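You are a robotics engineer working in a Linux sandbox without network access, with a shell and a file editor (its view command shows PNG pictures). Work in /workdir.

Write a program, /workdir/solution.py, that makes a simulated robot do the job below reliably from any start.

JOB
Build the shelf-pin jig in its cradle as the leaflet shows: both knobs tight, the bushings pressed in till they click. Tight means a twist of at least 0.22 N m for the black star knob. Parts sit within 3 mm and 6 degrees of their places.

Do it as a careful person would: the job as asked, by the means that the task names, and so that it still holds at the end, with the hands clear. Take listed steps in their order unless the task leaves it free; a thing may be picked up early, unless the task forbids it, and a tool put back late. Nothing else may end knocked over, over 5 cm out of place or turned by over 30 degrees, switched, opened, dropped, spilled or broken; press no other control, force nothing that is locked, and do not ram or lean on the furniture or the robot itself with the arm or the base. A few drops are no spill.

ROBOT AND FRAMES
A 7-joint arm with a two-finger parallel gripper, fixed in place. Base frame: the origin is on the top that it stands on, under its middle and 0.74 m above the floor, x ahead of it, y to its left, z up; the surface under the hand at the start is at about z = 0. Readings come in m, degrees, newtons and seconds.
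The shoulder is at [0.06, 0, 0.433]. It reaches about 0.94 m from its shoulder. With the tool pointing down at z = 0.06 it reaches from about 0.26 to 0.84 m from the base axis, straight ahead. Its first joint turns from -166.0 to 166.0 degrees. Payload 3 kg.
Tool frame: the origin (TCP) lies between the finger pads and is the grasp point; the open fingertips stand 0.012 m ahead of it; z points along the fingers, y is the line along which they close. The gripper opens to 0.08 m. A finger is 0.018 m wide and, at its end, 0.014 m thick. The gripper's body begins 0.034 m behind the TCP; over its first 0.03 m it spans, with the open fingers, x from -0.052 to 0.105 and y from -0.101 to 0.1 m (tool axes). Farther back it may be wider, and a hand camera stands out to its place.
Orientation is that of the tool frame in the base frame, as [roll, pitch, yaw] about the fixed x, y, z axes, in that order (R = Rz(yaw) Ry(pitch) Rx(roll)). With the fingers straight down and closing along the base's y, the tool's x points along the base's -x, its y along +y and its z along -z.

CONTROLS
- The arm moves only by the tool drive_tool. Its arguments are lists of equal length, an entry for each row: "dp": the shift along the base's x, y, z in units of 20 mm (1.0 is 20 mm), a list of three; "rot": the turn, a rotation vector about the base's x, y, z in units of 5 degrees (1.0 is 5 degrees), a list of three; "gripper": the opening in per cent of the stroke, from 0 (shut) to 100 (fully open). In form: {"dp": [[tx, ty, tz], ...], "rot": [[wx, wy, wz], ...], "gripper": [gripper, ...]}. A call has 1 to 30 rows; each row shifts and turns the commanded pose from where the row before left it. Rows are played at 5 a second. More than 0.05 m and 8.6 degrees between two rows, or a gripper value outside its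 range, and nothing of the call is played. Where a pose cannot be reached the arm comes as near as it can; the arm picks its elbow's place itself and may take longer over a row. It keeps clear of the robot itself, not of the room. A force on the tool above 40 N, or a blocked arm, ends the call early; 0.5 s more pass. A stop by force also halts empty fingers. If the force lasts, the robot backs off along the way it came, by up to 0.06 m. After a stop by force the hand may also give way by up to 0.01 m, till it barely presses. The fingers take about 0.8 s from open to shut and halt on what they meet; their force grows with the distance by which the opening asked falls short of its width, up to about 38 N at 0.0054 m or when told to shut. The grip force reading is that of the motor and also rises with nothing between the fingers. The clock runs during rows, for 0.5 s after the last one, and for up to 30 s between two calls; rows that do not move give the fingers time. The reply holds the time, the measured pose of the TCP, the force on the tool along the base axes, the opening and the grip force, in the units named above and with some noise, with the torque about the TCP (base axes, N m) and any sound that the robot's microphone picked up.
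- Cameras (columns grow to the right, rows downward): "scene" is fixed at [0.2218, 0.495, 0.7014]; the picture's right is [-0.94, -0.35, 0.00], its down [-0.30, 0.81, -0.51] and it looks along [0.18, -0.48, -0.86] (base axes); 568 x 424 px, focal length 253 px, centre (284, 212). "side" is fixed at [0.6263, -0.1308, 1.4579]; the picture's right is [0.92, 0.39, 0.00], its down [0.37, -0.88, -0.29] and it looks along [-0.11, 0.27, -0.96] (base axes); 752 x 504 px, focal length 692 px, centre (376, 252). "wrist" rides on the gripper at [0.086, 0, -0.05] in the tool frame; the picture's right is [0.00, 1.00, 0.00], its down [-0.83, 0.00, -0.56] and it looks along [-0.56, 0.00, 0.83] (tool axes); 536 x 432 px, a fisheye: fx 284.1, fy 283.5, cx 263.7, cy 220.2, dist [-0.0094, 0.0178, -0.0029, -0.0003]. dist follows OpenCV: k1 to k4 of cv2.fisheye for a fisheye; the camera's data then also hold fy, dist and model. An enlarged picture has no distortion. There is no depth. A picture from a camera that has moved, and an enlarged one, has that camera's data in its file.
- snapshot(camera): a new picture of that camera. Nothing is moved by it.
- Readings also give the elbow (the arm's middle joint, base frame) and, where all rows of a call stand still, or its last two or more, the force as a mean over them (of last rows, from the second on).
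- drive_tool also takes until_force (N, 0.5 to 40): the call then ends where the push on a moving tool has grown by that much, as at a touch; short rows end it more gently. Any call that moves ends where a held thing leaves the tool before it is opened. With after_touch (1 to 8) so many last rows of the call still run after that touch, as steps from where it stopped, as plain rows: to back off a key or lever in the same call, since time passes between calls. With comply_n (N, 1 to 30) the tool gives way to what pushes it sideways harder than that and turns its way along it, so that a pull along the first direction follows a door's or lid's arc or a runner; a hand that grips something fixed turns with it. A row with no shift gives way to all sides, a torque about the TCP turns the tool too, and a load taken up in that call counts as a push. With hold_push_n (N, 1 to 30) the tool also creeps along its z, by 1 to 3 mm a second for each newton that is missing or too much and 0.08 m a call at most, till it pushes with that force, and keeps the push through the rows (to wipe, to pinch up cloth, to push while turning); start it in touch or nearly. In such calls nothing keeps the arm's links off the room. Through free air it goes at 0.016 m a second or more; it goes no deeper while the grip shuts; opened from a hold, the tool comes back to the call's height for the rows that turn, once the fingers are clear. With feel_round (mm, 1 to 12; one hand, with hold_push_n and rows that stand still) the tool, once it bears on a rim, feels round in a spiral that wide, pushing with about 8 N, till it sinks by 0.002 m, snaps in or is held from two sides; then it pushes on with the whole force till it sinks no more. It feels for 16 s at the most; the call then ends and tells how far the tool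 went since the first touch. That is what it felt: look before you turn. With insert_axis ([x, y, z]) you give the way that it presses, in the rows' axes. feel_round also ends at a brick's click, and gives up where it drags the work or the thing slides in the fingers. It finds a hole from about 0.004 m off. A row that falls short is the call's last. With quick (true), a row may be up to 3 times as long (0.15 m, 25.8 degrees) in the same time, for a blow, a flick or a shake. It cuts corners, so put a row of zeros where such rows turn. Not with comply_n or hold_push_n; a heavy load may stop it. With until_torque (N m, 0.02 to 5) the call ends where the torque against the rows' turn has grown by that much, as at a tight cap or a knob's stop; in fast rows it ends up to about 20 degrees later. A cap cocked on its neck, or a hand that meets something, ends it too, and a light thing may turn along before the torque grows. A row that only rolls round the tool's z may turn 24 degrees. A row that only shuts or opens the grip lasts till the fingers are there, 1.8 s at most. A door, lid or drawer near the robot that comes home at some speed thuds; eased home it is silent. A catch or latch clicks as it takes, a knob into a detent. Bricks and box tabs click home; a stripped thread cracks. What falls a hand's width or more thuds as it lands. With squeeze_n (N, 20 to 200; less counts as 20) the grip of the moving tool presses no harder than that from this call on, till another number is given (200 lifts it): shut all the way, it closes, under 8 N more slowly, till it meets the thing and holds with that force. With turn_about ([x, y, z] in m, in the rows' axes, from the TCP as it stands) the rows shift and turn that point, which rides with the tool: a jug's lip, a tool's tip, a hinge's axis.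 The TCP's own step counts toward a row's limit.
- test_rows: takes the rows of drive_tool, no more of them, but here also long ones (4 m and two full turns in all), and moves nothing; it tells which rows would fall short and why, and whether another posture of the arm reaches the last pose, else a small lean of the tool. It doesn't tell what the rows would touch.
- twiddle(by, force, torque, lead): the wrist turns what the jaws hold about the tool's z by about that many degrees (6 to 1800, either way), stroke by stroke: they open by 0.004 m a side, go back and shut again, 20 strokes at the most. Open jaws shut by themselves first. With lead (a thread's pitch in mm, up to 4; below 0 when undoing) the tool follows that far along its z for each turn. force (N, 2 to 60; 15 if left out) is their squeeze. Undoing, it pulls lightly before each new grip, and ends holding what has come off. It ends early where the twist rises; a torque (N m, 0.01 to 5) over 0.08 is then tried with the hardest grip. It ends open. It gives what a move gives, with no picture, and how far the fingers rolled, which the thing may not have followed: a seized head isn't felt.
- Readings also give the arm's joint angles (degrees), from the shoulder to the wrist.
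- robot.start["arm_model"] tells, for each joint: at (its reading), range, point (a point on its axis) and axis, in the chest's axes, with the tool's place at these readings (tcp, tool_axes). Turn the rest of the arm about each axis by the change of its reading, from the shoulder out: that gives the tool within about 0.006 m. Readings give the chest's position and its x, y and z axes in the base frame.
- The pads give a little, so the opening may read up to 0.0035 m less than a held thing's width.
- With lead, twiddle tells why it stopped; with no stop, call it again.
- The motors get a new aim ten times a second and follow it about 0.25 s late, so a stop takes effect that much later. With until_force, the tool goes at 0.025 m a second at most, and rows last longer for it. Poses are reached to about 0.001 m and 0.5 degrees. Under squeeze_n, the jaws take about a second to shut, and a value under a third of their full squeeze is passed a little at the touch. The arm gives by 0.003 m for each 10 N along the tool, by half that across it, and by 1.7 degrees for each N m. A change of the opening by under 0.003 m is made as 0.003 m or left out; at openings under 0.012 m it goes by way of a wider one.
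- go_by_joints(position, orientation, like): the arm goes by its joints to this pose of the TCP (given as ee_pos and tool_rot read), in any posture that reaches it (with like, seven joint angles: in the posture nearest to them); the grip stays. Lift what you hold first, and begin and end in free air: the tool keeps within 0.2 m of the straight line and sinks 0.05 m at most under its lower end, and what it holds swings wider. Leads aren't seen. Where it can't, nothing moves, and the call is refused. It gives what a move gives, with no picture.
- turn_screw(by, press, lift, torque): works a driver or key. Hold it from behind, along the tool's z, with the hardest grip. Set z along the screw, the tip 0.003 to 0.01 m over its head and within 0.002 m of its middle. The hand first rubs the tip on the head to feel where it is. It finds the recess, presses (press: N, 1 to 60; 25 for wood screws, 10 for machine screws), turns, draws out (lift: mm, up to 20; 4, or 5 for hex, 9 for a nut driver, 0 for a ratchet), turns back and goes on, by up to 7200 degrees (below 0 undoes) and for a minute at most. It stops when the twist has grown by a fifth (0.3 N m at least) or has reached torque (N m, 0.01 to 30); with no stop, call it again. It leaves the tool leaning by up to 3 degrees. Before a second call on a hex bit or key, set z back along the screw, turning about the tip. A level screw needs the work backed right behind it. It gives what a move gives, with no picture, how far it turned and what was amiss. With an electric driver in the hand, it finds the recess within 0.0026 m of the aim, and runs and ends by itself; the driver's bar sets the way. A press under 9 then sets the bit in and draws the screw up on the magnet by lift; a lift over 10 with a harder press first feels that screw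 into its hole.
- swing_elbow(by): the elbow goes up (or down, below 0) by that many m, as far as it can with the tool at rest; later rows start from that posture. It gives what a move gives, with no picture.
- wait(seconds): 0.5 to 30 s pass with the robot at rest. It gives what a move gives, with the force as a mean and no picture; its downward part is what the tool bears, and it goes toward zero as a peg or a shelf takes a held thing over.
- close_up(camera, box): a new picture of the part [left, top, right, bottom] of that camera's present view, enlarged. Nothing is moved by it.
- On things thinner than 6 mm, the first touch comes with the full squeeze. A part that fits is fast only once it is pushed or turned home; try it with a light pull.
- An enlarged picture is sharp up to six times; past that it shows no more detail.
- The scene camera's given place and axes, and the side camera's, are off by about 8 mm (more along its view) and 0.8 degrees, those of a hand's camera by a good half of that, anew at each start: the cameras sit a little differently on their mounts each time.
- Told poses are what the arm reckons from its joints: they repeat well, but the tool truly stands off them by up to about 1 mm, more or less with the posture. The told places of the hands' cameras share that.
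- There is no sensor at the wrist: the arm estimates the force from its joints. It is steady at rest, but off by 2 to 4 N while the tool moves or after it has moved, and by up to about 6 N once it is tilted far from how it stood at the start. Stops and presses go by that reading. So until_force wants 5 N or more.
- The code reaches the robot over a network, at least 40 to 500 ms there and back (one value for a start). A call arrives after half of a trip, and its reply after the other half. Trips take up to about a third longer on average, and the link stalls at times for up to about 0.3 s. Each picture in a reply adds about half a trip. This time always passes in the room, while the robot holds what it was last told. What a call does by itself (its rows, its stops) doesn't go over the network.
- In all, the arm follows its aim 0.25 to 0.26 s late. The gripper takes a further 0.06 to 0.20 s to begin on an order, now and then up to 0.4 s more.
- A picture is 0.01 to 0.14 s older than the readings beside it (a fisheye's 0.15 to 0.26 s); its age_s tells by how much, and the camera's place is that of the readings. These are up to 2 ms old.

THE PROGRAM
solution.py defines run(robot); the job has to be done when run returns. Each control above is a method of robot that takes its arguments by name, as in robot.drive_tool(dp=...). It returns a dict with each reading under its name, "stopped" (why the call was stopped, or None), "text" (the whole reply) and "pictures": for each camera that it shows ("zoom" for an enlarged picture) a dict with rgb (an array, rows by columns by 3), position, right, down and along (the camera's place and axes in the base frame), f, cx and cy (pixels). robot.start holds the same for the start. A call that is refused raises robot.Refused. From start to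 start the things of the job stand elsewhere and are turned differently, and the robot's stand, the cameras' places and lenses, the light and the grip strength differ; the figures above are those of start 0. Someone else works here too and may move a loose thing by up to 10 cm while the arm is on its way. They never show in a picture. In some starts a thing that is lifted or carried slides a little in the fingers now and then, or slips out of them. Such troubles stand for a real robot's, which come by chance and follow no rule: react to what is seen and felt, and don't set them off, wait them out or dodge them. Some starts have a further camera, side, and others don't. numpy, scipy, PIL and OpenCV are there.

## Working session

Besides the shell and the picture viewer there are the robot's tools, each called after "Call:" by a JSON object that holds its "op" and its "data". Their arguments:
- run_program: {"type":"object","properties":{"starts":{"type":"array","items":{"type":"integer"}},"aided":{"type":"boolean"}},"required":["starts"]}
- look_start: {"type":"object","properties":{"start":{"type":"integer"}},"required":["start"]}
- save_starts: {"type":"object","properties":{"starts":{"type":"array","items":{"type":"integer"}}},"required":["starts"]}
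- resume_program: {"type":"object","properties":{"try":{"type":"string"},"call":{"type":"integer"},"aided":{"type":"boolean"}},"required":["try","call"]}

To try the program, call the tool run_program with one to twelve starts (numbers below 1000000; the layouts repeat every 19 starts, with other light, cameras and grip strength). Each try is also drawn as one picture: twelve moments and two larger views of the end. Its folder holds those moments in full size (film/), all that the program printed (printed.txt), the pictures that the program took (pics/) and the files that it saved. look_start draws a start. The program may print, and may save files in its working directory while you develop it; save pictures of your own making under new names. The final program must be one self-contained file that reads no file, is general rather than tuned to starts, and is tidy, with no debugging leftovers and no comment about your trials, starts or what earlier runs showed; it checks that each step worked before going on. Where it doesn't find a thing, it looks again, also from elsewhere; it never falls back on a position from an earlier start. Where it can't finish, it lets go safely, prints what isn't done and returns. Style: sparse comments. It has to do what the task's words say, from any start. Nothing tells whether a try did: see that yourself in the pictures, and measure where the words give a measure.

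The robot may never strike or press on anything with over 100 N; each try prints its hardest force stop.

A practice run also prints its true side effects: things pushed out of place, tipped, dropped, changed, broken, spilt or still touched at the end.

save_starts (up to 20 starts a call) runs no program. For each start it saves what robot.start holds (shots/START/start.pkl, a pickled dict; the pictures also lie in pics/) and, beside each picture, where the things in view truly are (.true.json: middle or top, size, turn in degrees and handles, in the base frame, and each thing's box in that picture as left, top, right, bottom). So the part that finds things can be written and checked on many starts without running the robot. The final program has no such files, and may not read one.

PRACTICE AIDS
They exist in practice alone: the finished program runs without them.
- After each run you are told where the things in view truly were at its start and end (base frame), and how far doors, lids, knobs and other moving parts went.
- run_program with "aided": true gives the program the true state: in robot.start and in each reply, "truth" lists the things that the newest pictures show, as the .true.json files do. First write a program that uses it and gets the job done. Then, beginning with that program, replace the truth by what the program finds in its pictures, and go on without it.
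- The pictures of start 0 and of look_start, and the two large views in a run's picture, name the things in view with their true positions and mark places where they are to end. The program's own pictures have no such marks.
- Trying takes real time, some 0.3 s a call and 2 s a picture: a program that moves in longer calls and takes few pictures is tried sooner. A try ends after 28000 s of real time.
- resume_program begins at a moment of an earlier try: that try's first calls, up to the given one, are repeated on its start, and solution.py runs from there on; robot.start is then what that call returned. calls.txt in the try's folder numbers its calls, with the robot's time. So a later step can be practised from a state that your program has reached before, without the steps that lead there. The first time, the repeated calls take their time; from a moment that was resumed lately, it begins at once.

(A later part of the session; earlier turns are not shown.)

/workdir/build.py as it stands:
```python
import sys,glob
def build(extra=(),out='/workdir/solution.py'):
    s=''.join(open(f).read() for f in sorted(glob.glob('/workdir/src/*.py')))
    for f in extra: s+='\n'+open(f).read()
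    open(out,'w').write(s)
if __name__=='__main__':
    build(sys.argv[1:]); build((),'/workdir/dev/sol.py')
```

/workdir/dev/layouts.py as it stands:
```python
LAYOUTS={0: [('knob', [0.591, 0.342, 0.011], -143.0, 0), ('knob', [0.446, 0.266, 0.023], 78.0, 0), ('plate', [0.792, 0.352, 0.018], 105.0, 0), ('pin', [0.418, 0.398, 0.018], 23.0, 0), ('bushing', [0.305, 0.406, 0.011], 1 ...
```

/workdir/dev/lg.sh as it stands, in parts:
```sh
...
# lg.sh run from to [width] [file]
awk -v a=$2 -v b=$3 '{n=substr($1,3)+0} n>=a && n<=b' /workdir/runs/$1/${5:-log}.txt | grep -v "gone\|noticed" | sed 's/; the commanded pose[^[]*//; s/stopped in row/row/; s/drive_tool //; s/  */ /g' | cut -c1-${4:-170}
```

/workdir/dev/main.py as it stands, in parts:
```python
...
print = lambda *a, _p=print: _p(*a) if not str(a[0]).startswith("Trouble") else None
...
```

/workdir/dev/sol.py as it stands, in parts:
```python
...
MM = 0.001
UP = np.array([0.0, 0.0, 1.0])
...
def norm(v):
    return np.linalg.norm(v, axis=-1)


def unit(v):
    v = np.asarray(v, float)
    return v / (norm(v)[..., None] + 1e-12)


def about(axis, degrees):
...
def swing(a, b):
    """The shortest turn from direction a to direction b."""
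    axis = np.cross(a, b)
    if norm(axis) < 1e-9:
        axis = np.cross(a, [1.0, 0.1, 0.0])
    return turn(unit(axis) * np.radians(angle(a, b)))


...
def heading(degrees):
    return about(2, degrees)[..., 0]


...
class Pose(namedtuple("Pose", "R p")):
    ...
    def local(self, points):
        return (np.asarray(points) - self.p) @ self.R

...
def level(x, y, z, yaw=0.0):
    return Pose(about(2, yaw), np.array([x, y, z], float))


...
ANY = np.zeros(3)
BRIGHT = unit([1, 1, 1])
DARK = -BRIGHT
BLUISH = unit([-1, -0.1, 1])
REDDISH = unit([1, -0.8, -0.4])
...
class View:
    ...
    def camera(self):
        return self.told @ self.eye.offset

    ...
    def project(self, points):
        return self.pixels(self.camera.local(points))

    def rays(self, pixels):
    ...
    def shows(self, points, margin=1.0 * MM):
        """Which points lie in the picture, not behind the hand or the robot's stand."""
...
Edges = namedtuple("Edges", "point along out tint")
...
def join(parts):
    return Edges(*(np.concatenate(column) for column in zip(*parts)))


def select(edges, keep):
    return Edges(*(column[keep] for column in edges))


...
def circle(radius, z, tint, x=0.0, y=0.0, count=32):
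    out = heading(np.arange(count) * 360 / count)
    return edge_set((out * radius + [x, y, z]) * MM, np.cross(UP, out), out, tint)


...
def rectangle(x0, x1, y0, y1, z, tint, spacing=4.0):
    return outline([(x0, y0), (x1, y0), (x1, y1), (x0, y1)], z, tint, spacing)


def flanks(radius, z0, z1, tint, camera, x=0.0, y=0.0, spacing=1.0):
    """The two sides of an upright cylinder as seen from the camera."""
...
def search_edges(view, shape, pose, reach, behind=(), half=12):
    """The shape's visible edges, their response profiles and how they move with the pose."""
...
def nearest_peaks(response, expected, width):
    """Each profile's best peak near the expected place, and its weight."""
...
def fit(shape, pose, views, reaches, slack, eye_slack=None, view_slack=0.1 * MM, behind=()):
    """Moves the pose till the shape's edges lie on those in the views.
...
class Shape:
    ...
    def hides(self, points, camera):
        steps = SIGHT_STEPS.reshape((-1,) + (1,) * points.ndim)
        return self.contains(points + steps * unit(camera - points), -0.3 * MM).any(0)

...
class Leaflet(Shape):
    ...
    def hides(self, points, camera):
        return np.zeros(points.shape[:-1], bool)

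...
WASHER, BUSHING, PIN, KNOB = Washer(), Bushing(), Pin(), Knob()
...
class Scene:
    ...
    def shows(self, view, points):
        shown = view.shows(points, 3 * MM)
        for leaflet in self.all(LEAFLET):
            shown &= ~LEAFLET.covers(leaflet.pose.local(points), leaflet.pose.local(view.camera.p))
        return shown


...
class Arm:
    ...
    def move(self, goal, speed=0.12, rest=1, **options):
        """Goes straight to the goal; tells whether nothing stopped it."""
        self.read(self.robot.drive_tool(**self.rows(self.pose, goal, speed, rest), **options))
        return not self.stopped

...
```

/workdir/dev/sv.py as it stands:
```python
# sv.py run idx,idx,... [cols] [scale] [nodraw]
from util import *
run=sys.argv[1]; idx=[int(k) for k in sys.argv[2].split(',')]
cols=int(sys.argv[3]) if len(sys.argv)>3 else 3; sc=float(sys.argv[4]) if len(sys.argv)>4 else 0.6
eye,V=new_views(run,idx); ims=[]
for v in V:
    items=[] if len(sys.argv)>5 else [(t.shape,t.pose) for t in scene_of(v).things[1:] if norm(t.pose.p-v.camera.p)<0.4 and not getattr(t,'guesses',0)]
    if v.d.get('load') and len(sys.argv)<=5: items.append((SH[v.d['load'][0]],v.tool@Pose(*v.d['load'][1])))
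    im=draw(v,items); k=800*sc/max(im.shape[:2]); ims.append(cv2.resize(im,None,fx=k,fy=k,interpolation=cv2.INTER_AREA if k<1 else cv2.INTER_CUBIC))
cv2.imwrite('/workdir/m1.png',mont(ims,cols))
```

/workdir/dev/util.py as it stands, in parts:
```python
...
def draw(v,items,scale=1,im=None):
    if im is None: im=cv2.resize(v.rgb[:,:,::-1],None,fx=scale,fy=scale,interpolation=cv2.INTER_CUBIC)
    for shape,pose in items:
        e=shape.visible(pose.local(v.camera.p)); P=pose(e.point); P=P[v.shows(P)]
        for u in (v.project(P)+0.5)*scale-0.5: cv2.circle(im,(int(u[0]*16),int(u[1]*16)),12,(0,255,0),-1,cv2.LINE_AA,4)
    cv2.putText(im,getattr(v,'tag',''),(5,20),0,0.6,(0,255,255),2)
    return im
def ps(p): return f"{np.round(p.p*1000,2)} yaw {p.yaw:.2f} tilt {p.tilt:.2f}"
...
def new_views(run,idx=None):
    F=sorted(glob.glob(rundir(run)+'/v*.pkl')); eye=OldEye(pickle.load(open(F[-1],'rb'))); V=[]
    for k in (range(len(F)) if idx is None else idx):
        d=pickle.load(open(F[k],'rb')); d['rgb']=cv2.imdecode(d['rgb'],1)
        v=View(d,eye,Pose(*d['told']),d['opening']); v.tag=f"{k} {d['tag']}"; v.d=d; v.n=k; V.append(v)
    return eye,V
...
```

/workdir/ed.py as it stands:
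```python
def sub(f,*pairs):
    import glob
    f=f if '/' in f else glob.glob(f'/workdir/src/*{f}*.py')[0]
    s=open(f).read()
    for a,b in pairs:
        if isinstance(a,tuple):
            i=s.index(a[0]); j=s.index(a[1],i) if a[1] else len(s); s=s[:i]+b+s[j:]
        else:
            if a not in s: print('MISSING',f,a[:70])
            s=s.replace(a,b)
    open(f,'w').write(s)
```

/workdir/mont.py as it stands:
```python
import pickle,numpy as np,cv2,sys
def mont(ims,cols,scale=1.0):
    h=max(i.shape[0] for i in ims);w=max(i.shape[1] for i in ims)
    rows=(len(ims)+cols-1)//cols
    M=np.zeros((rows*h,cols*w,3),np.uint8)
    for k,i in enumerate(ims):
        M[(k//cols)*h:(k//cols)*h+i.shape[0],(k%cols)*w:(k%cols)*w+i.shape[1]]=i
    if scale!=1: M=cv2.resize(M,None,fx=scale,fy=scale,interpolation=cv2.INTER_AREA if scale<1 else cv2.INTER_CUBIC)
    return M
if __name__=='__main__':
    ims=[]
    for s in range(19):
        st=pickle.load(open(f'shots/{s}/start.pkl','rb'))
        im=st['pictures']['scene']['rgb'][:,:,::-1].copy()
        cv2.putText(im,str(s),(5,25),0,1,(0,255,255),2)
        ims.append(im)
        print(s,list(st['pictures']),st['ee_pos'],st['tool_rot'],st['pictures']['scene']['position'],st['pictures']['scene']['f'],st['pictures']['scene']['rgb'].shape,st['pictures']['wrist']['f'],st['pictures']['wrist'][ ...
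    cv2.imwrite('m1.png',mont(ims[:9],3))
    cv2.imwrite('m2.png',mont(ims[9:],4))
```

View /workdir/m1.png

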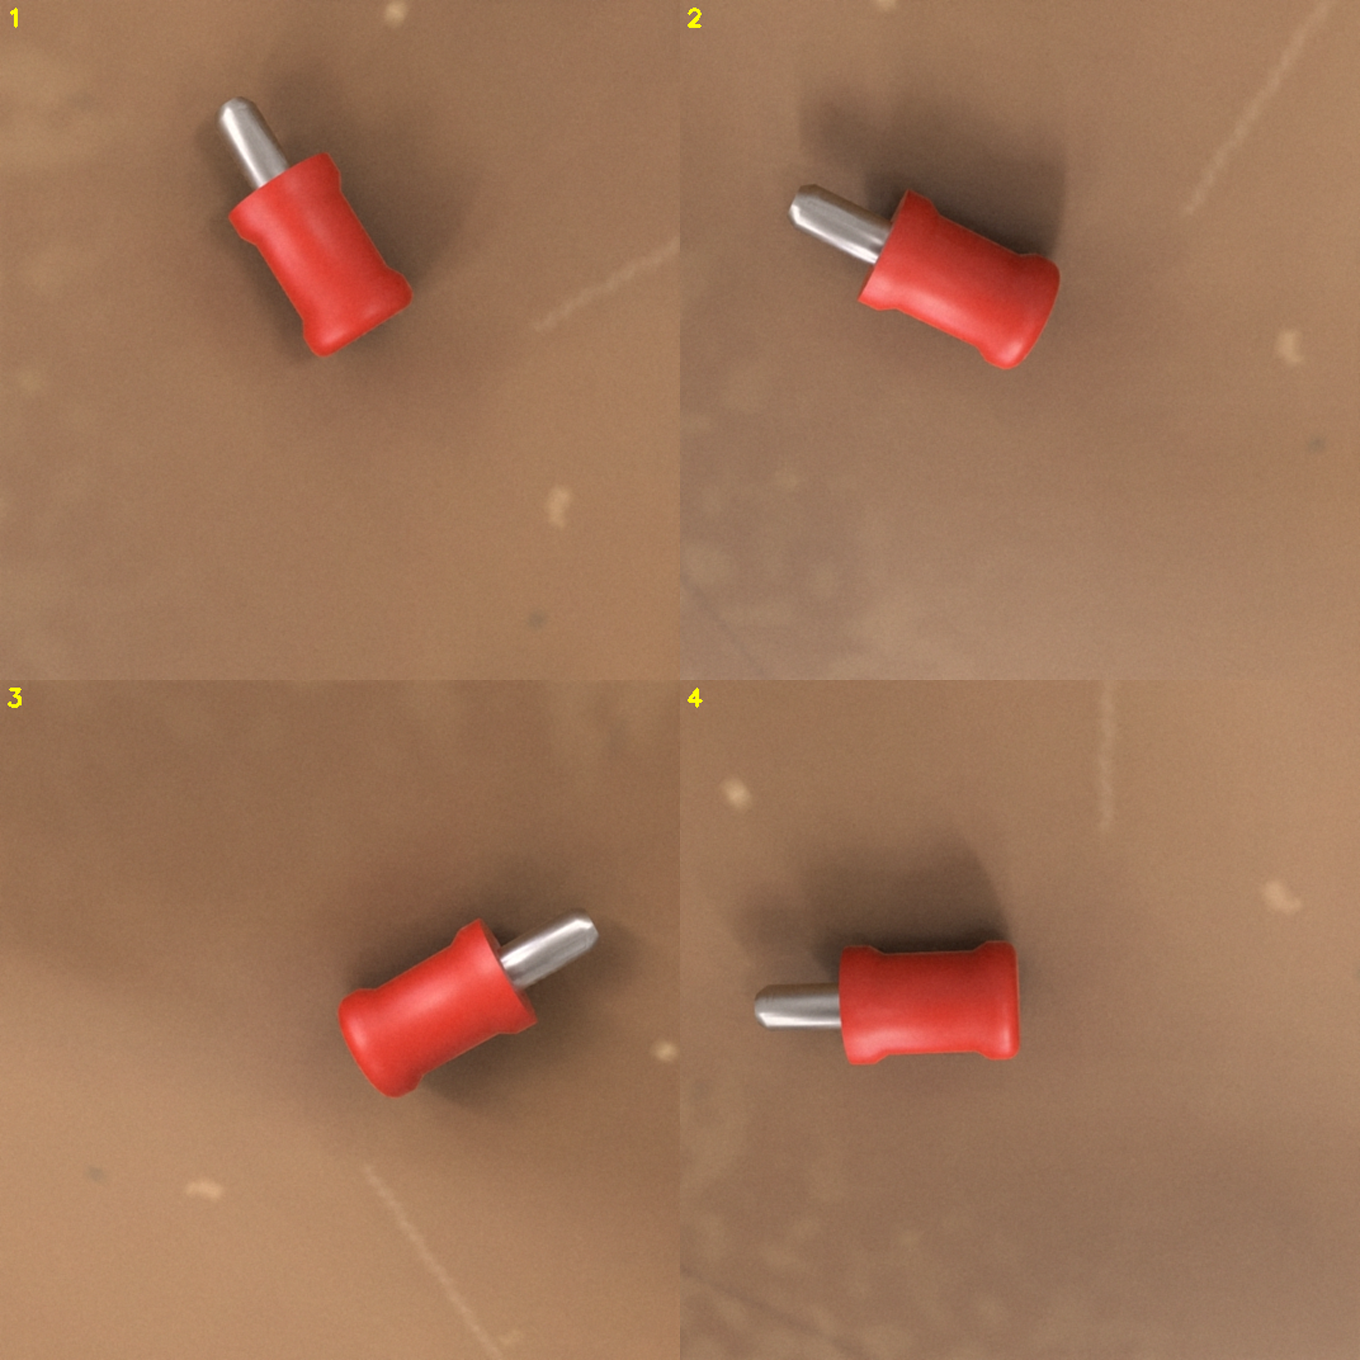

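```bash
cd /workdir/dev; cat > t11.py <<'E'
from util import *
eye,V=new_views('019_start0',[1,2,3,4])
pose=Pose(swing(UP,heading(62)),np.array([503.56,.36,8.2])*MM)
class P(Pin):
    rims=[(7.97,16.3,REDDISH),(6.8,18,REDDISH),(7.97,-5.95,REDDISH),(1.7,-18,ANY),(2.95,-16.3,ANY),(7.97,13.8,REDDISH),(7.97,-3,REDDISH)]
    sides=[(8,13.8,16.4,REDDISH),(6.9,-1,12,REDDISH),(8,-6,-3,REDDISH),(3,-16.4,-6,ANY)]
S=P()
f=fit(S,pose,V,[2,1,.7,.5],[3,3,3,5,5,5],view_slack=.5*MM); print(ps(f.pose),f.score)
ims=[]
for v in (V[0],V[3]):
    p=fit(S,f.pose,[v],[1,.7,.5],[1,1,0,0,0,0],view_slack=0).pose
    side=unit(np.cross(p.axis,v.camera.p-p.p)); z,r=np.meshgrid(np.arange(-20,20,1/32),np.arange(-10,10,1/32))
    im=cv2.remap(v.rgb[:,:,::-1],np.float32(v.project(p.p+(z[...,None]*p.axis+r[...,None]*side)*MM)),None,cv2.INTER_CUBIC).copy()
    for k in range(0,40,2): im[::4,k*32]=255; cv2.putText(im,str(k-20),(k*32,14),0,.5,(0,255,255))
    for k in range(0,20,2): im[k*32,::4]=255
    ims.append(im)
cv2.imwrite('/workdir/m1.png',np.vstack(ims))
E
python3 t11.py
```

```text
[503.92   0.11   7.2 ] yaw -27.19 tilt 89.15 0.2867029646587608
```

View /workdir/m1.png

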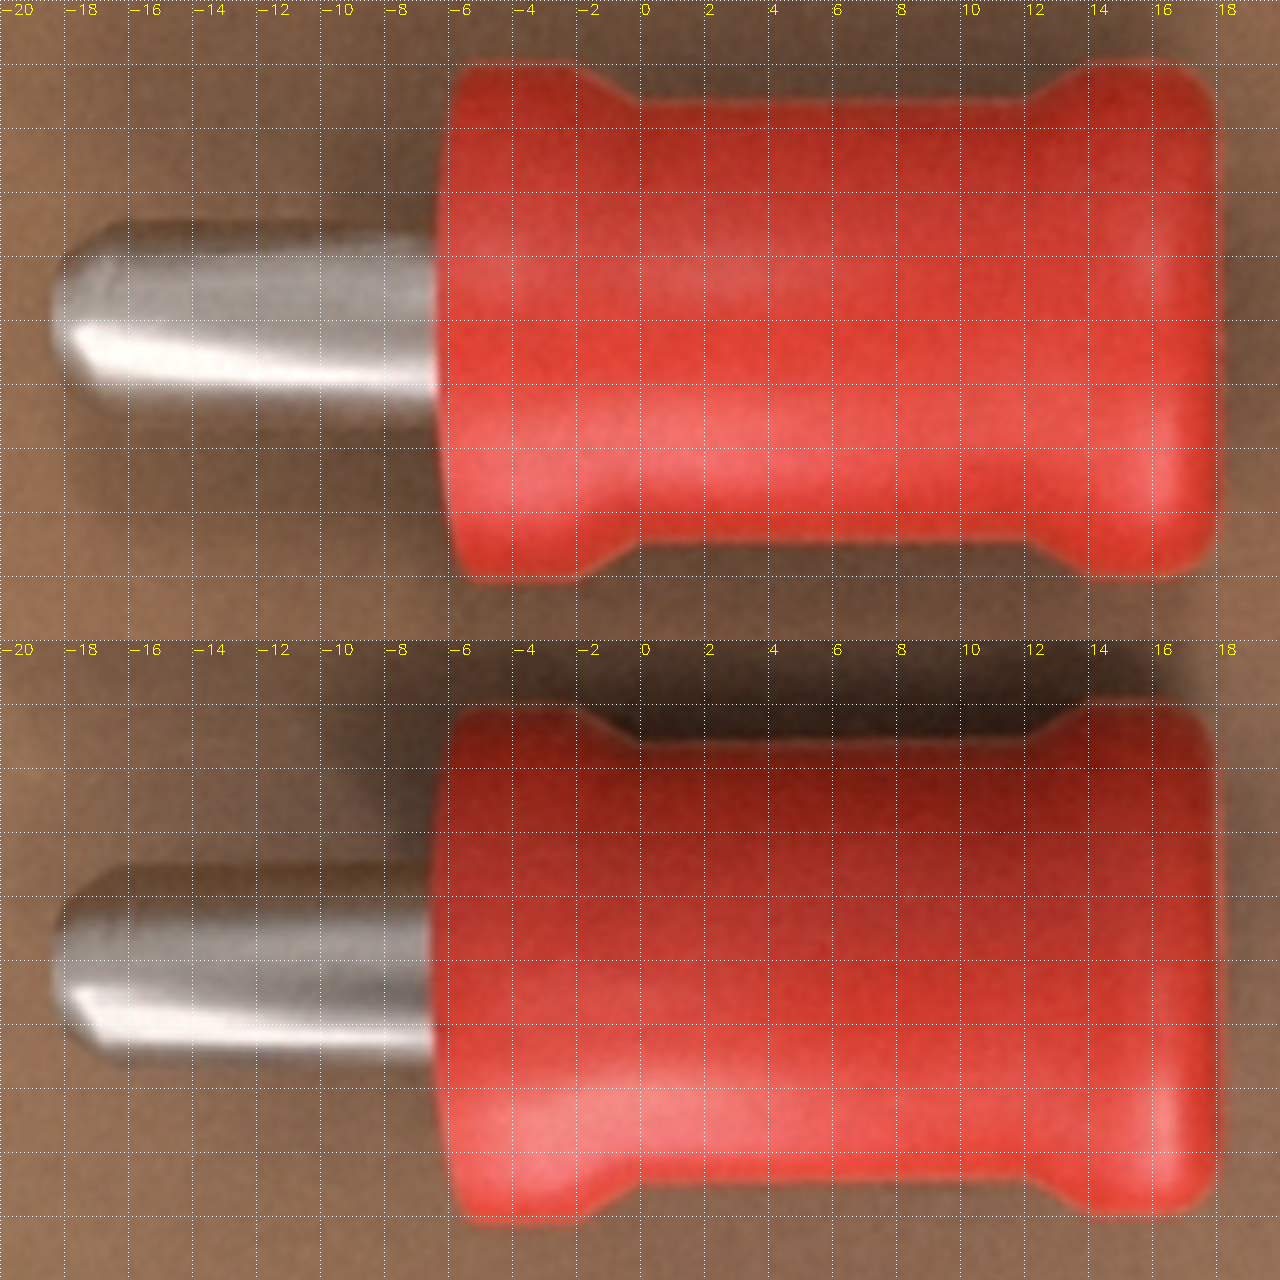

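```bash
cd /workdir; grep -h -B3 "pressed" runs/018_start0/log.txt runs/017_start18/log.txt | grep -v DONE | sed 's/; the commanded pose[^[]*//; s/stopped in row/row/; s/drive_tool //; s/  */ /g' | cut -c1-150 | head -24; cd dev; python3 - <<'E'
from util import *
from layouts import LAYOUTS
print(list(LAYOUTS[0].keys()) if isinstance(LAYOUTS[0],dict) else str(LAYOUTS[0])[:300])
E
```

```text
[c557 1260s v158] confirm [-0.11 -0.14 -1.28] 0.2692 0.7333
[c562 1269s v158] {'until_force': 33} [344.1 251.9 72.6] F [-2.5 3.2 -1.7] w 0 row 18: asked[heard: snap]
[c564 1272s v158] pressed 0.1495 1
--
[c598 1317s v168] confirm [ 0.03 -0.05 -0.91] 0.1503 0.7214
[c603 1327s v168] {'until_force': 33} [375.9 252.1 72.6] F [-1. 2.1 1.8] w 0 row 19: asked[heard: snap]
[c605 1330s v168] pressed 0.4729 1
--
[c639 1371s v178] confirm [-0.01 -0.28 -0.25] 0.09278 0.7925
[c644 1380s v178] {'until_force': 33} [409.7 252.1 72.3] F [-2.6 2.5 -0.4] w 0 row 19: asked[heard: snap]
[c646 1383s v178] pressed 1.469 1
--
[c680 1423s v188] confirm [-0. 0.09 -0.47] 0.1295 0.7967
[c685 1433s v188] {'until_force': 33} [441.1 252.8 72.4] F [-2. 0.7 0. ] w 0 row 20: asked[heard: snap]
[c687 1436s v188] pressed 1.137 1
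--
[c723 1481s v198] confirm [ 0. -0. -0.72] 0.1428 0.797
[c728 1491s v198] {'until_force': 33} [473.9 253. 72.5] F [-1.6 1.8 -2. ] w 0 row 21: asked[heard: snap]
[c730 1494s v198] pressed 0.8225 1
[('knob', [0.591, 0.342, 0.011], -143.0, 0), ('knob', [0.446, 0.266, 0.023], 78.0, 0), ('plate', [0.792, 0.352, 0.018], 105.0, 0), ('pin', [0.418, 0.398, 0.018], 23.0, 0), ('bushing', [0.305, 0.406, 0.011], 129.0, 0), ('bushing', [0.105, 0.466, 0.011], 149.0, 0), ('bushing', [0.358, 0.378, 0.011], 1
```

```bash
cd /workdir; grep "located" runs/018_start5/log.txt | cut -c1-130; grep "located" runs/018_start0/log.txt | cut -c1-130; grep -h "passed its limit\|40 N" runs/018_start0/log.txt | cut -c1-260
```

```text
[c86 123s v26] located fence [394.1   54.92  13.01] yaw 48.01 tilt 0.2 score 0.75
[c115 156s v33] located fence [345.9   93.01  25.21] yaw -129.42 tilt 0.1 score 0.72
[c123 163s v37] located guide plate [ 186.16 -244.01   18.45] yaw -52.13 tilt 0.3 score 0.86
[c144 191s v42] located guide plate [ 146.74 -278.36    6.52] yaw -52.63 tilt 2.2@-142 score 0.39
[c152 199s v46] located guide plate [ 119.89 -299.4     6.6 ] yaw 127.38 tilt 0.2 score 0.66
[c172 224s v51] located guide plate [ 180.7  -333.44    5.93] yaw -54.74 tilt 0.1 score 0.23
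[c180 233s v55] located guide plate [ 116.22 -301.24    6.68] yaw 125.26 tilt 0.1 score 0.66
[c216 280s v62] located guide plate [332.82 104.06  44.17] yaw -129.41 tilt 0.3 score 0.60
[c147 262s v47] located fence [487.45  86.65  13.74] yaw -159.74 tilt 0.4 score 0.79
[c176 300s v54] located fence [425.14 287.84  25.81] yaw -179.09 tilt 0.3 score 0.77
[c185 312s v58] located guide plate [791.51 352.24  19.08] yaw 104.73 tilt 0.6 score 0.86
[c194 325s v62] located guide plate [791.41 352.31  18.99] yaw 104.73 tilt 0.5 score 0.86
[c203 337s v66] located guide plate [791.43 352.31  18.94] yaw 104.72 tilt 0.5 score 0.86
[c233 380s v73] located guide plate [483.29  41.94   7.04] yaw 150.67 tilt 0.5 score 0.87
[c262 423s v80] located guide plate [424.95 270.12  44.55] yaw 1.25 tilt 0.1 score 0.80
[c165 288s v50]    drive_tool {'until_force': 7} [424.  288.2  31.9] F [-2.4  1.9 -2.3] w 21.9 stopped in row 9: the force on the tool passed its limit at 40 N (the readings are from after the stop); the commanded pose is now the measured one 
[c222 369s v69]    drive_tool {'until_force': 6} [519.6  20.5  18.7] F [ 0.5  1.4 -2.3] w 58.5 stopped in row 15: the force on the tool passed its limit at 40 N (the readings are from after the stop); the commanded pose is now the measured one 
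```

```bash
cd /workdir; cat > e1.py <<'E'
from ed import sub
sub('c_vision',
(("    def rays(self, pixels):","    def shows(self"),""),
("def edge_response(", '''def corner(radius, z, low, high, tint, camera):
    """The part of a rim that is seen in outline; its two faces look up by low and high degrees."""
    rim = circle(radius, z, tint, count=int(5 * radius) + 8)
    below, above = (np.sum((rim.out * np.cos(a) + UP * np.sin(a)) * (camera - rim.point), 1)
                    for a in np.radians([low, high]))
    return select(rim, below * above < 0)


def edge_response('''))
sub('d_shapes',
("    rims = sides = ()\n","    rims = sides = corners = ()\n"),
("        self.fixed_edges = join(circle(*rim) for rim in self.rims)\n","        self.circles = [circle(*rim) for rim in self.rims]\n"),
("        return join([self.fixed_edges] + [flanks(*side, camera, spacing=1.5) for side in self.sides])",
 "        return join(self.circles + [flanks(*side, camera, spacing=1.5) for side in self.sides]\n                    + [corner(*rim, camera) for rim in self.corners])"),
("        self.fixed_edges = join([self.fixed_edges] + [\n            select(","        self.fixed_edges = join(self.circles + [\n            select("),
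(("    rims = [(7.92, 16.7","\n\nclass Knob"),'''    sides = [(8, 14, 16.5, REDDISH), (6.8, 0, 12, REDDISH), (8, -5.6, -2, REDDISH), (3.1, -16.2, -6, ANY)]
    corners = [(1.5, -18, -90, -42, ANY), (3.1, -16.2, -42, 0, ANY), (7.85, -5.85, -90, 0, REDDISH),
               (8, -2, 0, 31, REDDISH), (8, 14, -31, 0, REDDISH), (8, 16.5, 0, 22, REDDISH),
               (7.6, 17.5, 22, 66, REDDISH), (6.5, 18, 66, 90, REDDISH)]
    cylinders = [(0, 0, 8, 13.5, 17), (0, 0, 6.8, -6, 18), (0, 0, 8, -6, -1.5), (0, 0, 3.1, -17, -5), (0, 0, 1.5, -18, -16)]
'''),
(("    marks = [np.r_[circle(5, 13","\n\nclass Plate"),'''    marks = [np.r_[circle(5, 13, ANY, x).point, circle(5, 40, ANY, x).point] for x in studs]
    lies = [about(0, roll) for roll in (0, 90, -90)]
    top = rectangle(-140, 140, -11, 11, 12.5, BRIGHT)
    side = rectangle(-140, 140, -13, 13, 10.5, BRIGHT)
    fixed_edges = join(circle(2.85, 40, ANY, x, 0, 16) for x in studs)

    def edges(self, camera):
        face = self.top
        if camera[2] < 0.6 * abs(camera[1]):
            face = Edges(*(column @ about(0, 90 * np.sign(camera[1])) for column in self.side[:3]), self.side.tint)
        return join([face, self.fixed_edges] + [flanks(4, 14, 38, BLUISH, camera, x, spacing=2) for x in self.studs])
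'''),
(("    rim = rectangle(-140, 140, -29","\n    def edges"),'''    lies = [about(2, yaw) @ about(0, roll) for roll in (0, 180) for yaw in (0, 180)]
    rim = rectangle(-140, 140, -29, 29, 0, BLUISH, 8)
    fixed_edges = join([circle(10.4, 6.1, REDDISH, *pin_hole, 24), circle(4.45, 6.1, -REDDISH, *pin_hole, 12),
                        circle(3.5, -5.8, DARK, *pin_hole, 20)]
                       + [circle(6.2, z, DARK, *hole, 20) for hole in bushing_holes for z in (5.8, -5.8)]
                       + [circle(4.5, z, DARK, *hole, 16) for hole in stud_holes for z in (5.2, -5.2)])
'''))
E
python3 e1.py; cd dev; python3 sv.py 018_start5 42,43,44,45 2 0.8 n; cp ../m1.png ../m2.png; cat > t12.py <<'E'
from util import *
eye,V=new_views('018_start0',[203,206])
for v in V:
    v.told=eye.told_mount
    base=Pose(about(2,27)@about(0,180),np.array([-.12,0,8.64])*MM)
    for pitch in (0,12,-12,25,-25):
        r=fit(PIN,Pose(about(1,pitch),UP*0)@base,[v],[4,2,1],[2,1,2,1,4,8],view_slack=0); f=fit(PIN,r.pose,[v],[1,.7,.5],[1,1,1,.25,4,4],view_slack=0)
        print(pitch,round(r.score,2),ps(f.pose),round(f.score,2),f.pose([0,0,-.018])/MM)
eye,V=new_views('019_start0',[1,2,3,4])
pose=Pose(swing(UP,heading(62)),np.array([503.56,.36,8.2])*MM)
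f=fit(PIN,pose,V,[2,1,.7,.5],[3,3,3,5,5,5],view_slack=.5*MM); print(ps(f.pose),f.score)
E
python3 t12.py
```

```text
0 0.61 [-2.15  0.13  8.85] yaw 27.01 tilt 176.84 0.63 [-1.16  0.12 26.82]
12 0.61 [-2.2   0.15  8.89] yaw 26.81 tilt 176.76 0.63 [-1.18  0.13 26.86]
-12 0.5 [-2.25  0.18  8.6 ] yaw 25.87 tilt 173.80 0.52 [-4.19  0.36 26.49]
25 0.25 [ 2.04 -0.3   7.49] yaw 29.20 tilt 155.05 0.25 [ 9.63 -0.33 23.81]
-25 0.35 [-0.56 -0.    7.08] yaw 23.63 tilt 164.99 0.41 [-5.18  0.57 24.46]
0 0.7 [-1.92  0.13  8.6 ] yaw 26.47 tilt 177.00 0.7 [-0.98  0.07 26.57]
12 0.5 [ 0.08 -0.45  7.64] yaw 30.39 tilt 167.52 0.48 [ 3.96 -0.2  25.21]
-12 0.67 [-2.04  0.13  8.7 ] yaw 26.12 tilt 177.01 0.72 [-1.1   0.14 26.67]
25 0.45 [ 0.12 -0.45  7.61] yaw 30.26 tilt 167.46 0.48 [ 4.02 -0.2  25.18]
-25 0.34 [-0.29 -0.2   6.83] yaw 26.40 tilt 164.74 0.37 [-5.02 -0.04 24.2 ]
[504.06   0.39   7.66] yaw -27.38 tilt 89.61 0.5860266015491605
```

View /workdir/m2.png

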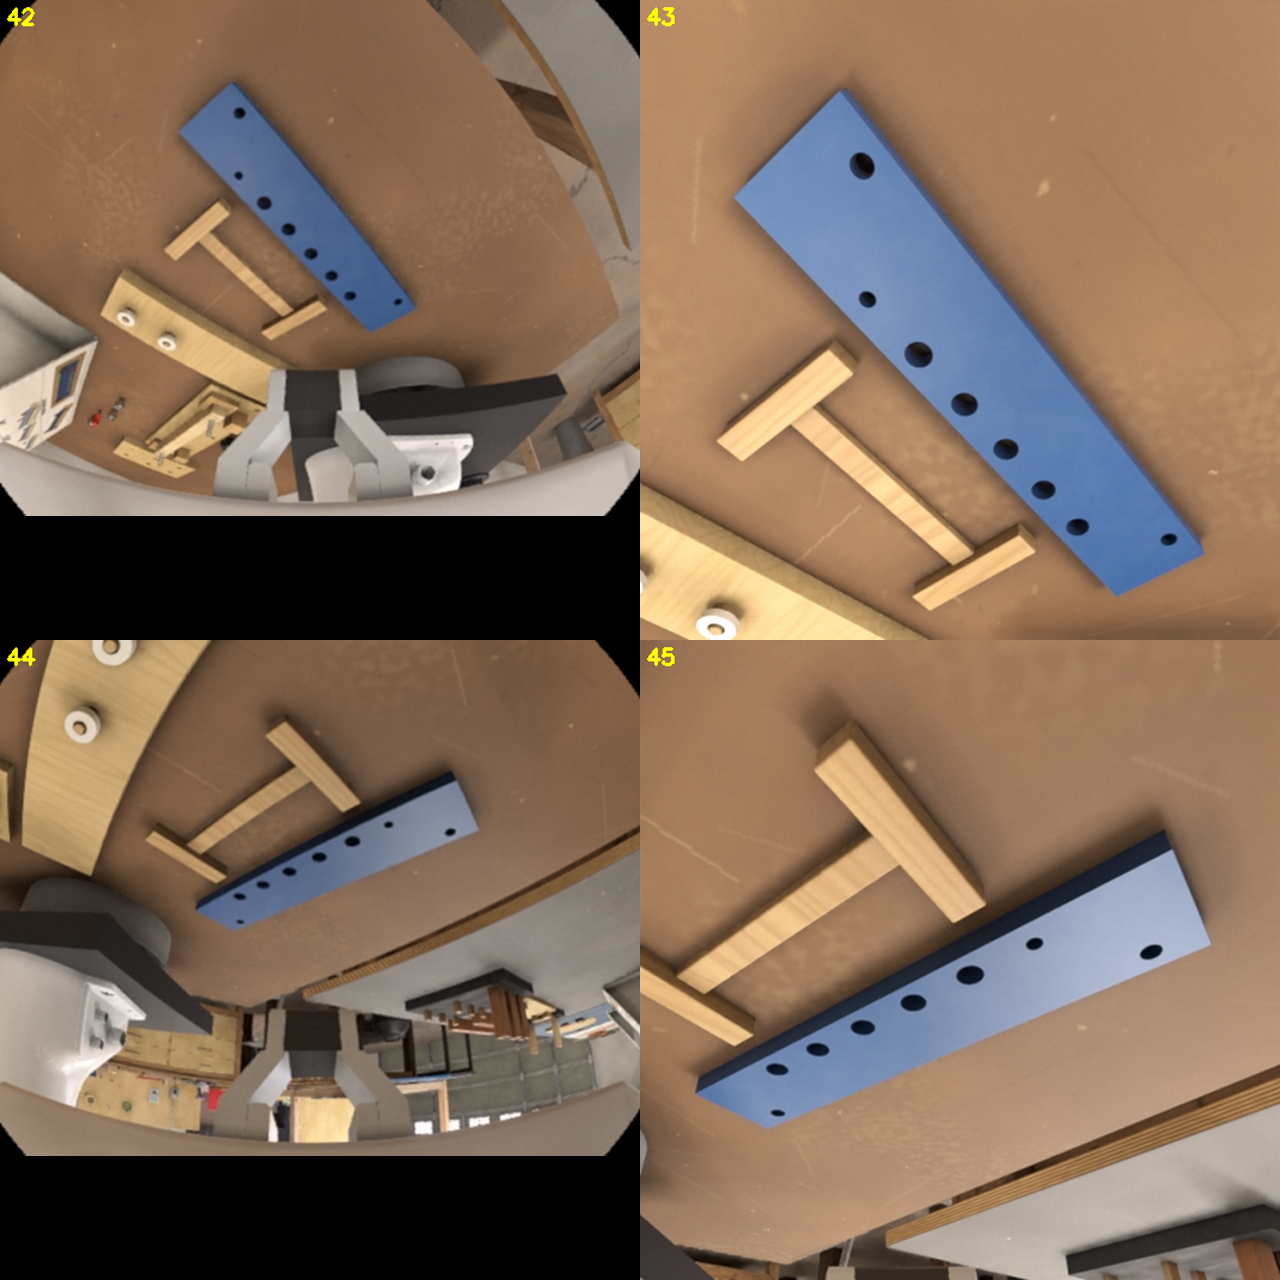

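```bash
cd /workdir/dev; cat > t12.py <<'E'
from util import *
eye,V=new_views('018_start0',[199,201,202])
p=level(.41762,.39829,.01769,0)
f=fit(PIN,p,V[:2],[2,1,.7],[3,3,3,5,5,5],view_slack=.4*MM); print(ps(f.pose),f.score)
f=fit(PIN,f.pose,V[2:],[2,1,.7],[3,3,.3,0,0,0]); print(ps(f.pose),f.score)
eye,V=new_views('018_start0',[203,206]); ims=[]
for v in V:
    v.told=eye.told_mount
    for x in (0,-1,-2,-3):
        base=Pose(about(2,27)@about(0,180),np.array([x,0,7.8-.6*x])*MM)
        f=fit(PIN,base,[v],[2,1,.7,.5],[0,1,2,0,0,0],view_slack=0)
        print(x,ps(f.pose),round(f.score,2))
        if x in(0,-2) and v is V[1]: ims.append(draw(v,[(PIN,f.pose)],1.5))
cv2.imwrite('/workdir/m1.png',np.hstack([im[100:,im.shape[1]//4:-im.shape[1]//4] for im in ims]))
E
python3 t12.py; grep -h -A1 "gripped" ../runs/018_start[07]/log.txt | grep -v "^--" | cut -d']' -f2- | sed 's/yaw [-0-9.]*//; s/  */ /g' | cut -c1-60 | paste - - | head -24
```

```text
[417.78 398.48  17.22] yaw -0.00 tilt 0.39 0.587487342124437
[417.42 398.81  17.21] yaw -0.00 tilt 0.39 0.6761182426338537
0 [ 0.   -0.1   7.78] yaw 27.00 tilt 180.00 0.39
-1 [-1.    0.07  8.29] yaw 27.00 tilt 180.00 0.45
-2 [-2.    0.26  8.66] yaw 27.00 tilt 180.00 0.54
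-3 [-3.    0.33  9.37] yaw 27.00 tilt 180.00 0.51
0 [ 0.   -0.11  7.61] yaw 27.00 tilt 180.00 0.44
-1 [-1.    0.03  8.1 ] yaw 27.00 tilt 180.00 0.47
-2 [-2.    0.19  8.59] yaw 27.00 tilt 180.00 0.59
-3 [-3.    0.44  9.28] yaw 27.00 tilt 180.00 0.5
 gripped 33.1 [ 0.62 0.04 10.89] tilt 179.7	 in hand [ 0.86 -1.24 11.05] tilt 178.6 score 0.52 [ 0.02 -0
 gripped 21.9 [-0.75 0.42 5.91] tilt 179.8	 in hand [-0.74 -0.1 6.58] tilt 179.7 score 0.67 [-0. 0. -1.
 gripped 58.7 [-38.49 1.15 15.73] tilt 165.5@-146	 in hand [-36.34 0.42 23.57] tilt 160.6@-180 score 0.37 [-0.
 gripped 57.8 [-0.23 0.05 6.45] tilt 179.8	 in hand [-0.41 -0.23 6.78] tilt 179.9 score 0.74 [ 0. 0. -1
 gripped 20.5 [-0.22 0.18 7.22] tilt 179.5	 in hand [ 0.59 -0.08 7.1 ] tilt 179.1 score 0.60 [ 0.02 0. 
 gripped 20.7 [-0.06 -0.33 7.13] tilt 179.5	 in hand [ 0.07 -0.08 7.39] tilt 179.3 score 0.62 [ 0.01 0.0
 gripped 33.6 [ 0.56 -0.51 10.13] tilt 178.6	 in hand [0.26 0.62 9.99] tilt 176.6@-20 score 0.54 [ 0.06 -
 gripped 33.1 [ 0.5 -0.31 10.69] tilt 179.7	 in hand [ 0.95 0.95 10.88] tilt 178.3 score 0.54 [ 0.03 -0.
 gripped 33.3 [-0.63 1.15 6.4 ] tilt 28.4@-1	 in hand [-0.67 -1.09 5.4 ] tilt 28.9@0 score 0.49 [0.48 0. 
 gripped 34 [-5.24 -0.3 8.16] tilt 119.3@-0	 in hand [-2.9 -0.2 6.93] tilt 119.1@-1 score 0.71 [ 0.87 -0
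 gripped 33.3 [-0.16 0.11 9.99] tilt 179.7	 in hand [-0.1 0.98 10.19] tilt 176.3@-9 score 0.54 [ 0.06 -
 gripped 18.2 [-0.71 0.22 12.79] tilt 179.5	 in hand [-0.38 0.06 12.42] tilt 179.6 score 0.75 [ 0. -0.01
 gripped 18.4 [ 1.95 -0.48 12.79] tilt 179.6	 in hand [ 0.47 -0.24 12.89] tilt 177.7@75 score 0.72 [ 0.01
 gripped 18.2 [-0.39 0.17 12.63] tilt 179.7	 in hand [-0.65 -0.03 12.14] tilt 179.5 score 0.71 [ 0.01 0.
 gripped 18.2 [-0.47 0.08 11.96] tilt 179.7	 in hand [-0.61 -0.01 11.47] tilt 179.6 score 0.72 [ 0.01 0.
 gripped 18.2 [ 0.87 0.74 13.67] tilt 179.6	 in hand [ 0.82 0.01 13.01] tilt 179.6 score 0.79 [ 0.01 -0.
 gripped 14.4 [-0.12 0.07 8.64] tilt 179.7	 in hand [-1.57 0.13 8.57] tilt 169.4@-4 score 0.48 [ 0.18 -
 gripped 33.3 [ 0.44 -0.08 9.62] tilt 179.6	 in hand [-0.03 -1.23 10.32] tilt 178.7 score 0.61 [-0. -0.0
 gripped 21.8 [ 0.07 -0.48 5.93] tilt 172.2@91	 in hand [-0.38 -0.25 4.94] tilt 179.9 score 0.65 [-0. 0. -1
 gripped 57.7 [ 0.36 -0.01 7.07] tilt 179.9	 in hand [ 0.35 -0.36 7.07] tilt 180.0 score 0.80 [ 0. -0. -
 gripped 21.1 [-0.06 -0.31 6.84] tilt 179.1	 in hand [-0.31 -0.3 6.79] tilt 179.8 score 0.68 [ 0. -0. -1
 gripped 21.1 [ 0.29 -0.14 7.35] tilt 179.3	 in hand [-0.05 -0.4 7.56] tilt 179.4 score 0.64 [ 0.01 -0. 
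 gripped 34 [-4.64 -0.66 12.27] tilt 174.1@-178	 in hand [-4.08 -0.35 11.93] tilt 174.5@179 score 0.52 [-0.1
 gripped 33.3 [ 0.77 0.09 10.97] tilt 179.4	 in hand [ 1.01 -1.44 10.78] tilt 178.8 score 0.54 [ 0.02 0.
```

View /workdir/m1.png

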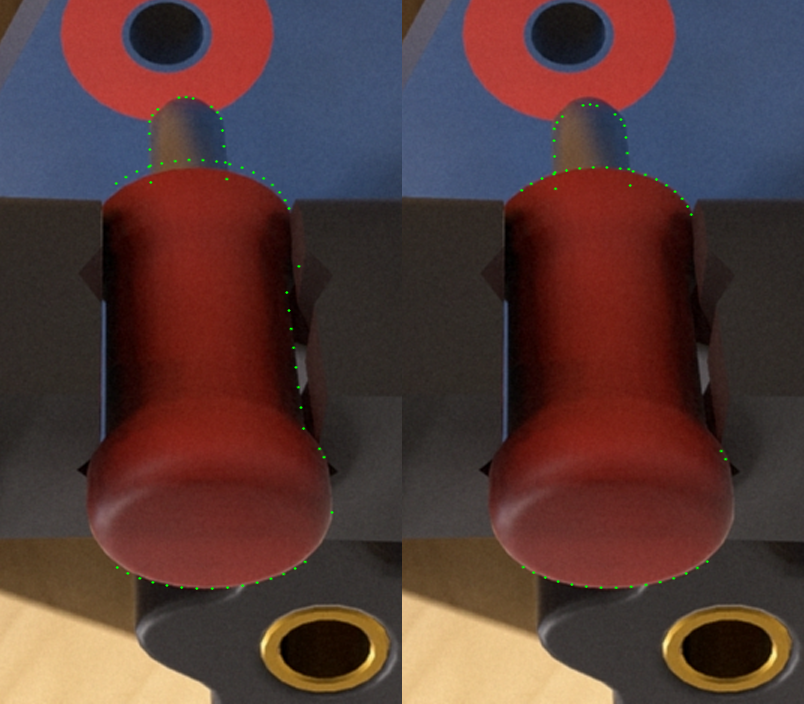

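```bash
cd /workdir/dev; cat > t12.py <<'E'
from util import *
sets=[]
eye,V=new_views('018_start0',[199,201,202]); sets.append([V,level(.4177,.3985,.0172,0),[3,3,3,5,5,5],.4*MM])
eye,V=new_views('018_start0',[203,206])
for v in V: v.told=eye.told_mount
sets.append([V,Pose(about(2,27)@about(0,180),np.array([-.3,0,7.9])*MM),[0.02,1,2,0,0.05,0],0])
eye,V=new_views('019_start0',[1,2,3,4,6,8]); sets.append([V,Pose(swing(UP,heading(62.6)),np.array([504,.36,8])*MM),[3,3,3,5,5,5],.5*MM])
PIN.corners=[list(c) for c in [(1.5, -18, -90, -42, ANY), (3.1, -16.2, -42, 0, ANY), (7.3, -5.9, -90, -45, REDDISH),(8, -5.1, -45, 0, REDDISH),
               (8, -2, 0, 31, REDDISH), (8, 14, -31, 0, REDDISH), (8, 16.5, 0, 22, REDDISH),
               (7.6, 17.5, 22, 66, REDDISH), (6.5, 18, 66, 90, REDDISH)]]
class One:
    def __init__(s,c): s.c=c
    def visible(s,cam):
        e=corner(*s.c,cam); e=select(e,~PIN.hides(e.point,cam)); return join([e]*8)
for it in range(5):
    for s in sets:
        f=fit(PIN,s[1],s[0],[1,.7,.5],s[2],view_slack=s[3]); s[1]=f.pose
        if it==4: print(ps(f.pose),round(f.score,2))
    P=[[fit(PIN,s[1],[v],[.7,.5],[.3,.3,0,0,0,0],view_slack=0).pose if s[3] else s[1] for v in s[0]] for s in sets]
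    for c in PIN.corners:
        A=[];b=[];out=[]
        for s,pp in zip(sets,P):
            n=len(b)
            for v,p in zip(s[0],pp):
                r=search_edges(v,One(c),p,.8*MM)
                if not r: continue
                e=One(c).visible(p.local(v.camera.p)); e=select(e,v.shows(p(e.point)))
                pl,w=nearest_peaks(r[0],np.zeros(len(r[0])),6); J=r[1][:,:3]*MM; k=norm(J)
                A+=list(np.c_[np.sum(J*(e.out@p.R.T),1),J@p.axis]*(w/k)[:,None]); b+=list(pl*w/k)
            out.append(np.mean(b[n:]) if len(b)>n else np.nan)
        A=np.array(A);b=np.array(b); d=np.linalg.solve(A.T@A+8*np.eye(2),A.T@b); c[0]+=d[0]; c[1]+=d[1]
        if it==4: print(np.round(c[:4],2),np.round(out,2))
V=sets[1][0]
for v in V:
    for pitch in (0,12,-12):
        r=fit(PIN,Pose(about(1,pitch),UP*0)@sets[1][1],[v],[4,2,1],[2,1,2,1,4,8],view_slack=0); f=fit(PIN,r.pose,[v],[1,.7,.5],[1,1,1,.25,4,4],view_slack=0)
        print(pitch,round(r.score,2),ps(f.pose),round(f.score,2),f.pose([0,0,-.018])/MM)
E
python3 t12.py
```

```text
[417.64 398.23  17.97] yaw 0.00 tilt 0.17 0.67
[-0.3  -0.02  7.83] yaw 27.00 tilt 180.00 0.63
[503.73   0.1    8.37] yaw -27.42 tilt 89.66 0.75
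[  1.75 -17.68 -90.   -42.  ] [  nan  0.08 -0.02]
[  3.1  -16.04 -42.     0.  ] [-0.02  0.01  0.04]
[  7.95  -5.   -90.   -45.  ] [  nan  0.03 -0.03]
[  7.91  -5.08 -45.     0.  ] [ 0.   -0.01 -0.02]
[ 8.04 -2.2   0.   31.  ] [ 0.02   nan -0.06]
[  7.89  14.65 -31.     0.  ] [-0.03  0.04  0.07]
[ 7.9  16.42  0.   22.  ] [-0.01  0.06  0.  ]
[ 7.4 17.5 22.  66. ] [-0.01  0.01 -0.03]
[ 6.63 17.92 66.   90.  ] [ nan  nan 0.01]
0 0.59 [-0.1  -0.08  7.72] yaw 27.06 tilt 179.69 0.6 [-0.03 -0.01 25.72]
12 0.57 [-0.11 -0.08  7.74] yaw 27.35 tilt 179.69 0.6 [-0.04 -0.01 25.74]
-12 0.54 [-0.34 -0.02  7.63] yaw 24.90 tilt 174.25 0.57 [-2.13  0.24 25.54]
0 0.63 [ 0.01 -0.05  7.58] yaw 27.03 tilt 179.79 0.66 [ 0.02  0.01 25.58]
12 0.5 [ 1.57 -0.32  6.97] yaw 26.72 tilt 170.42 0.52 [ 4.57 -0.36 24.72]
-12 0.66 [-0.04 -0.04  7.62] yaw 26.97 tilt 179.80 0.66 [-0.01  0.01 25.62]
```

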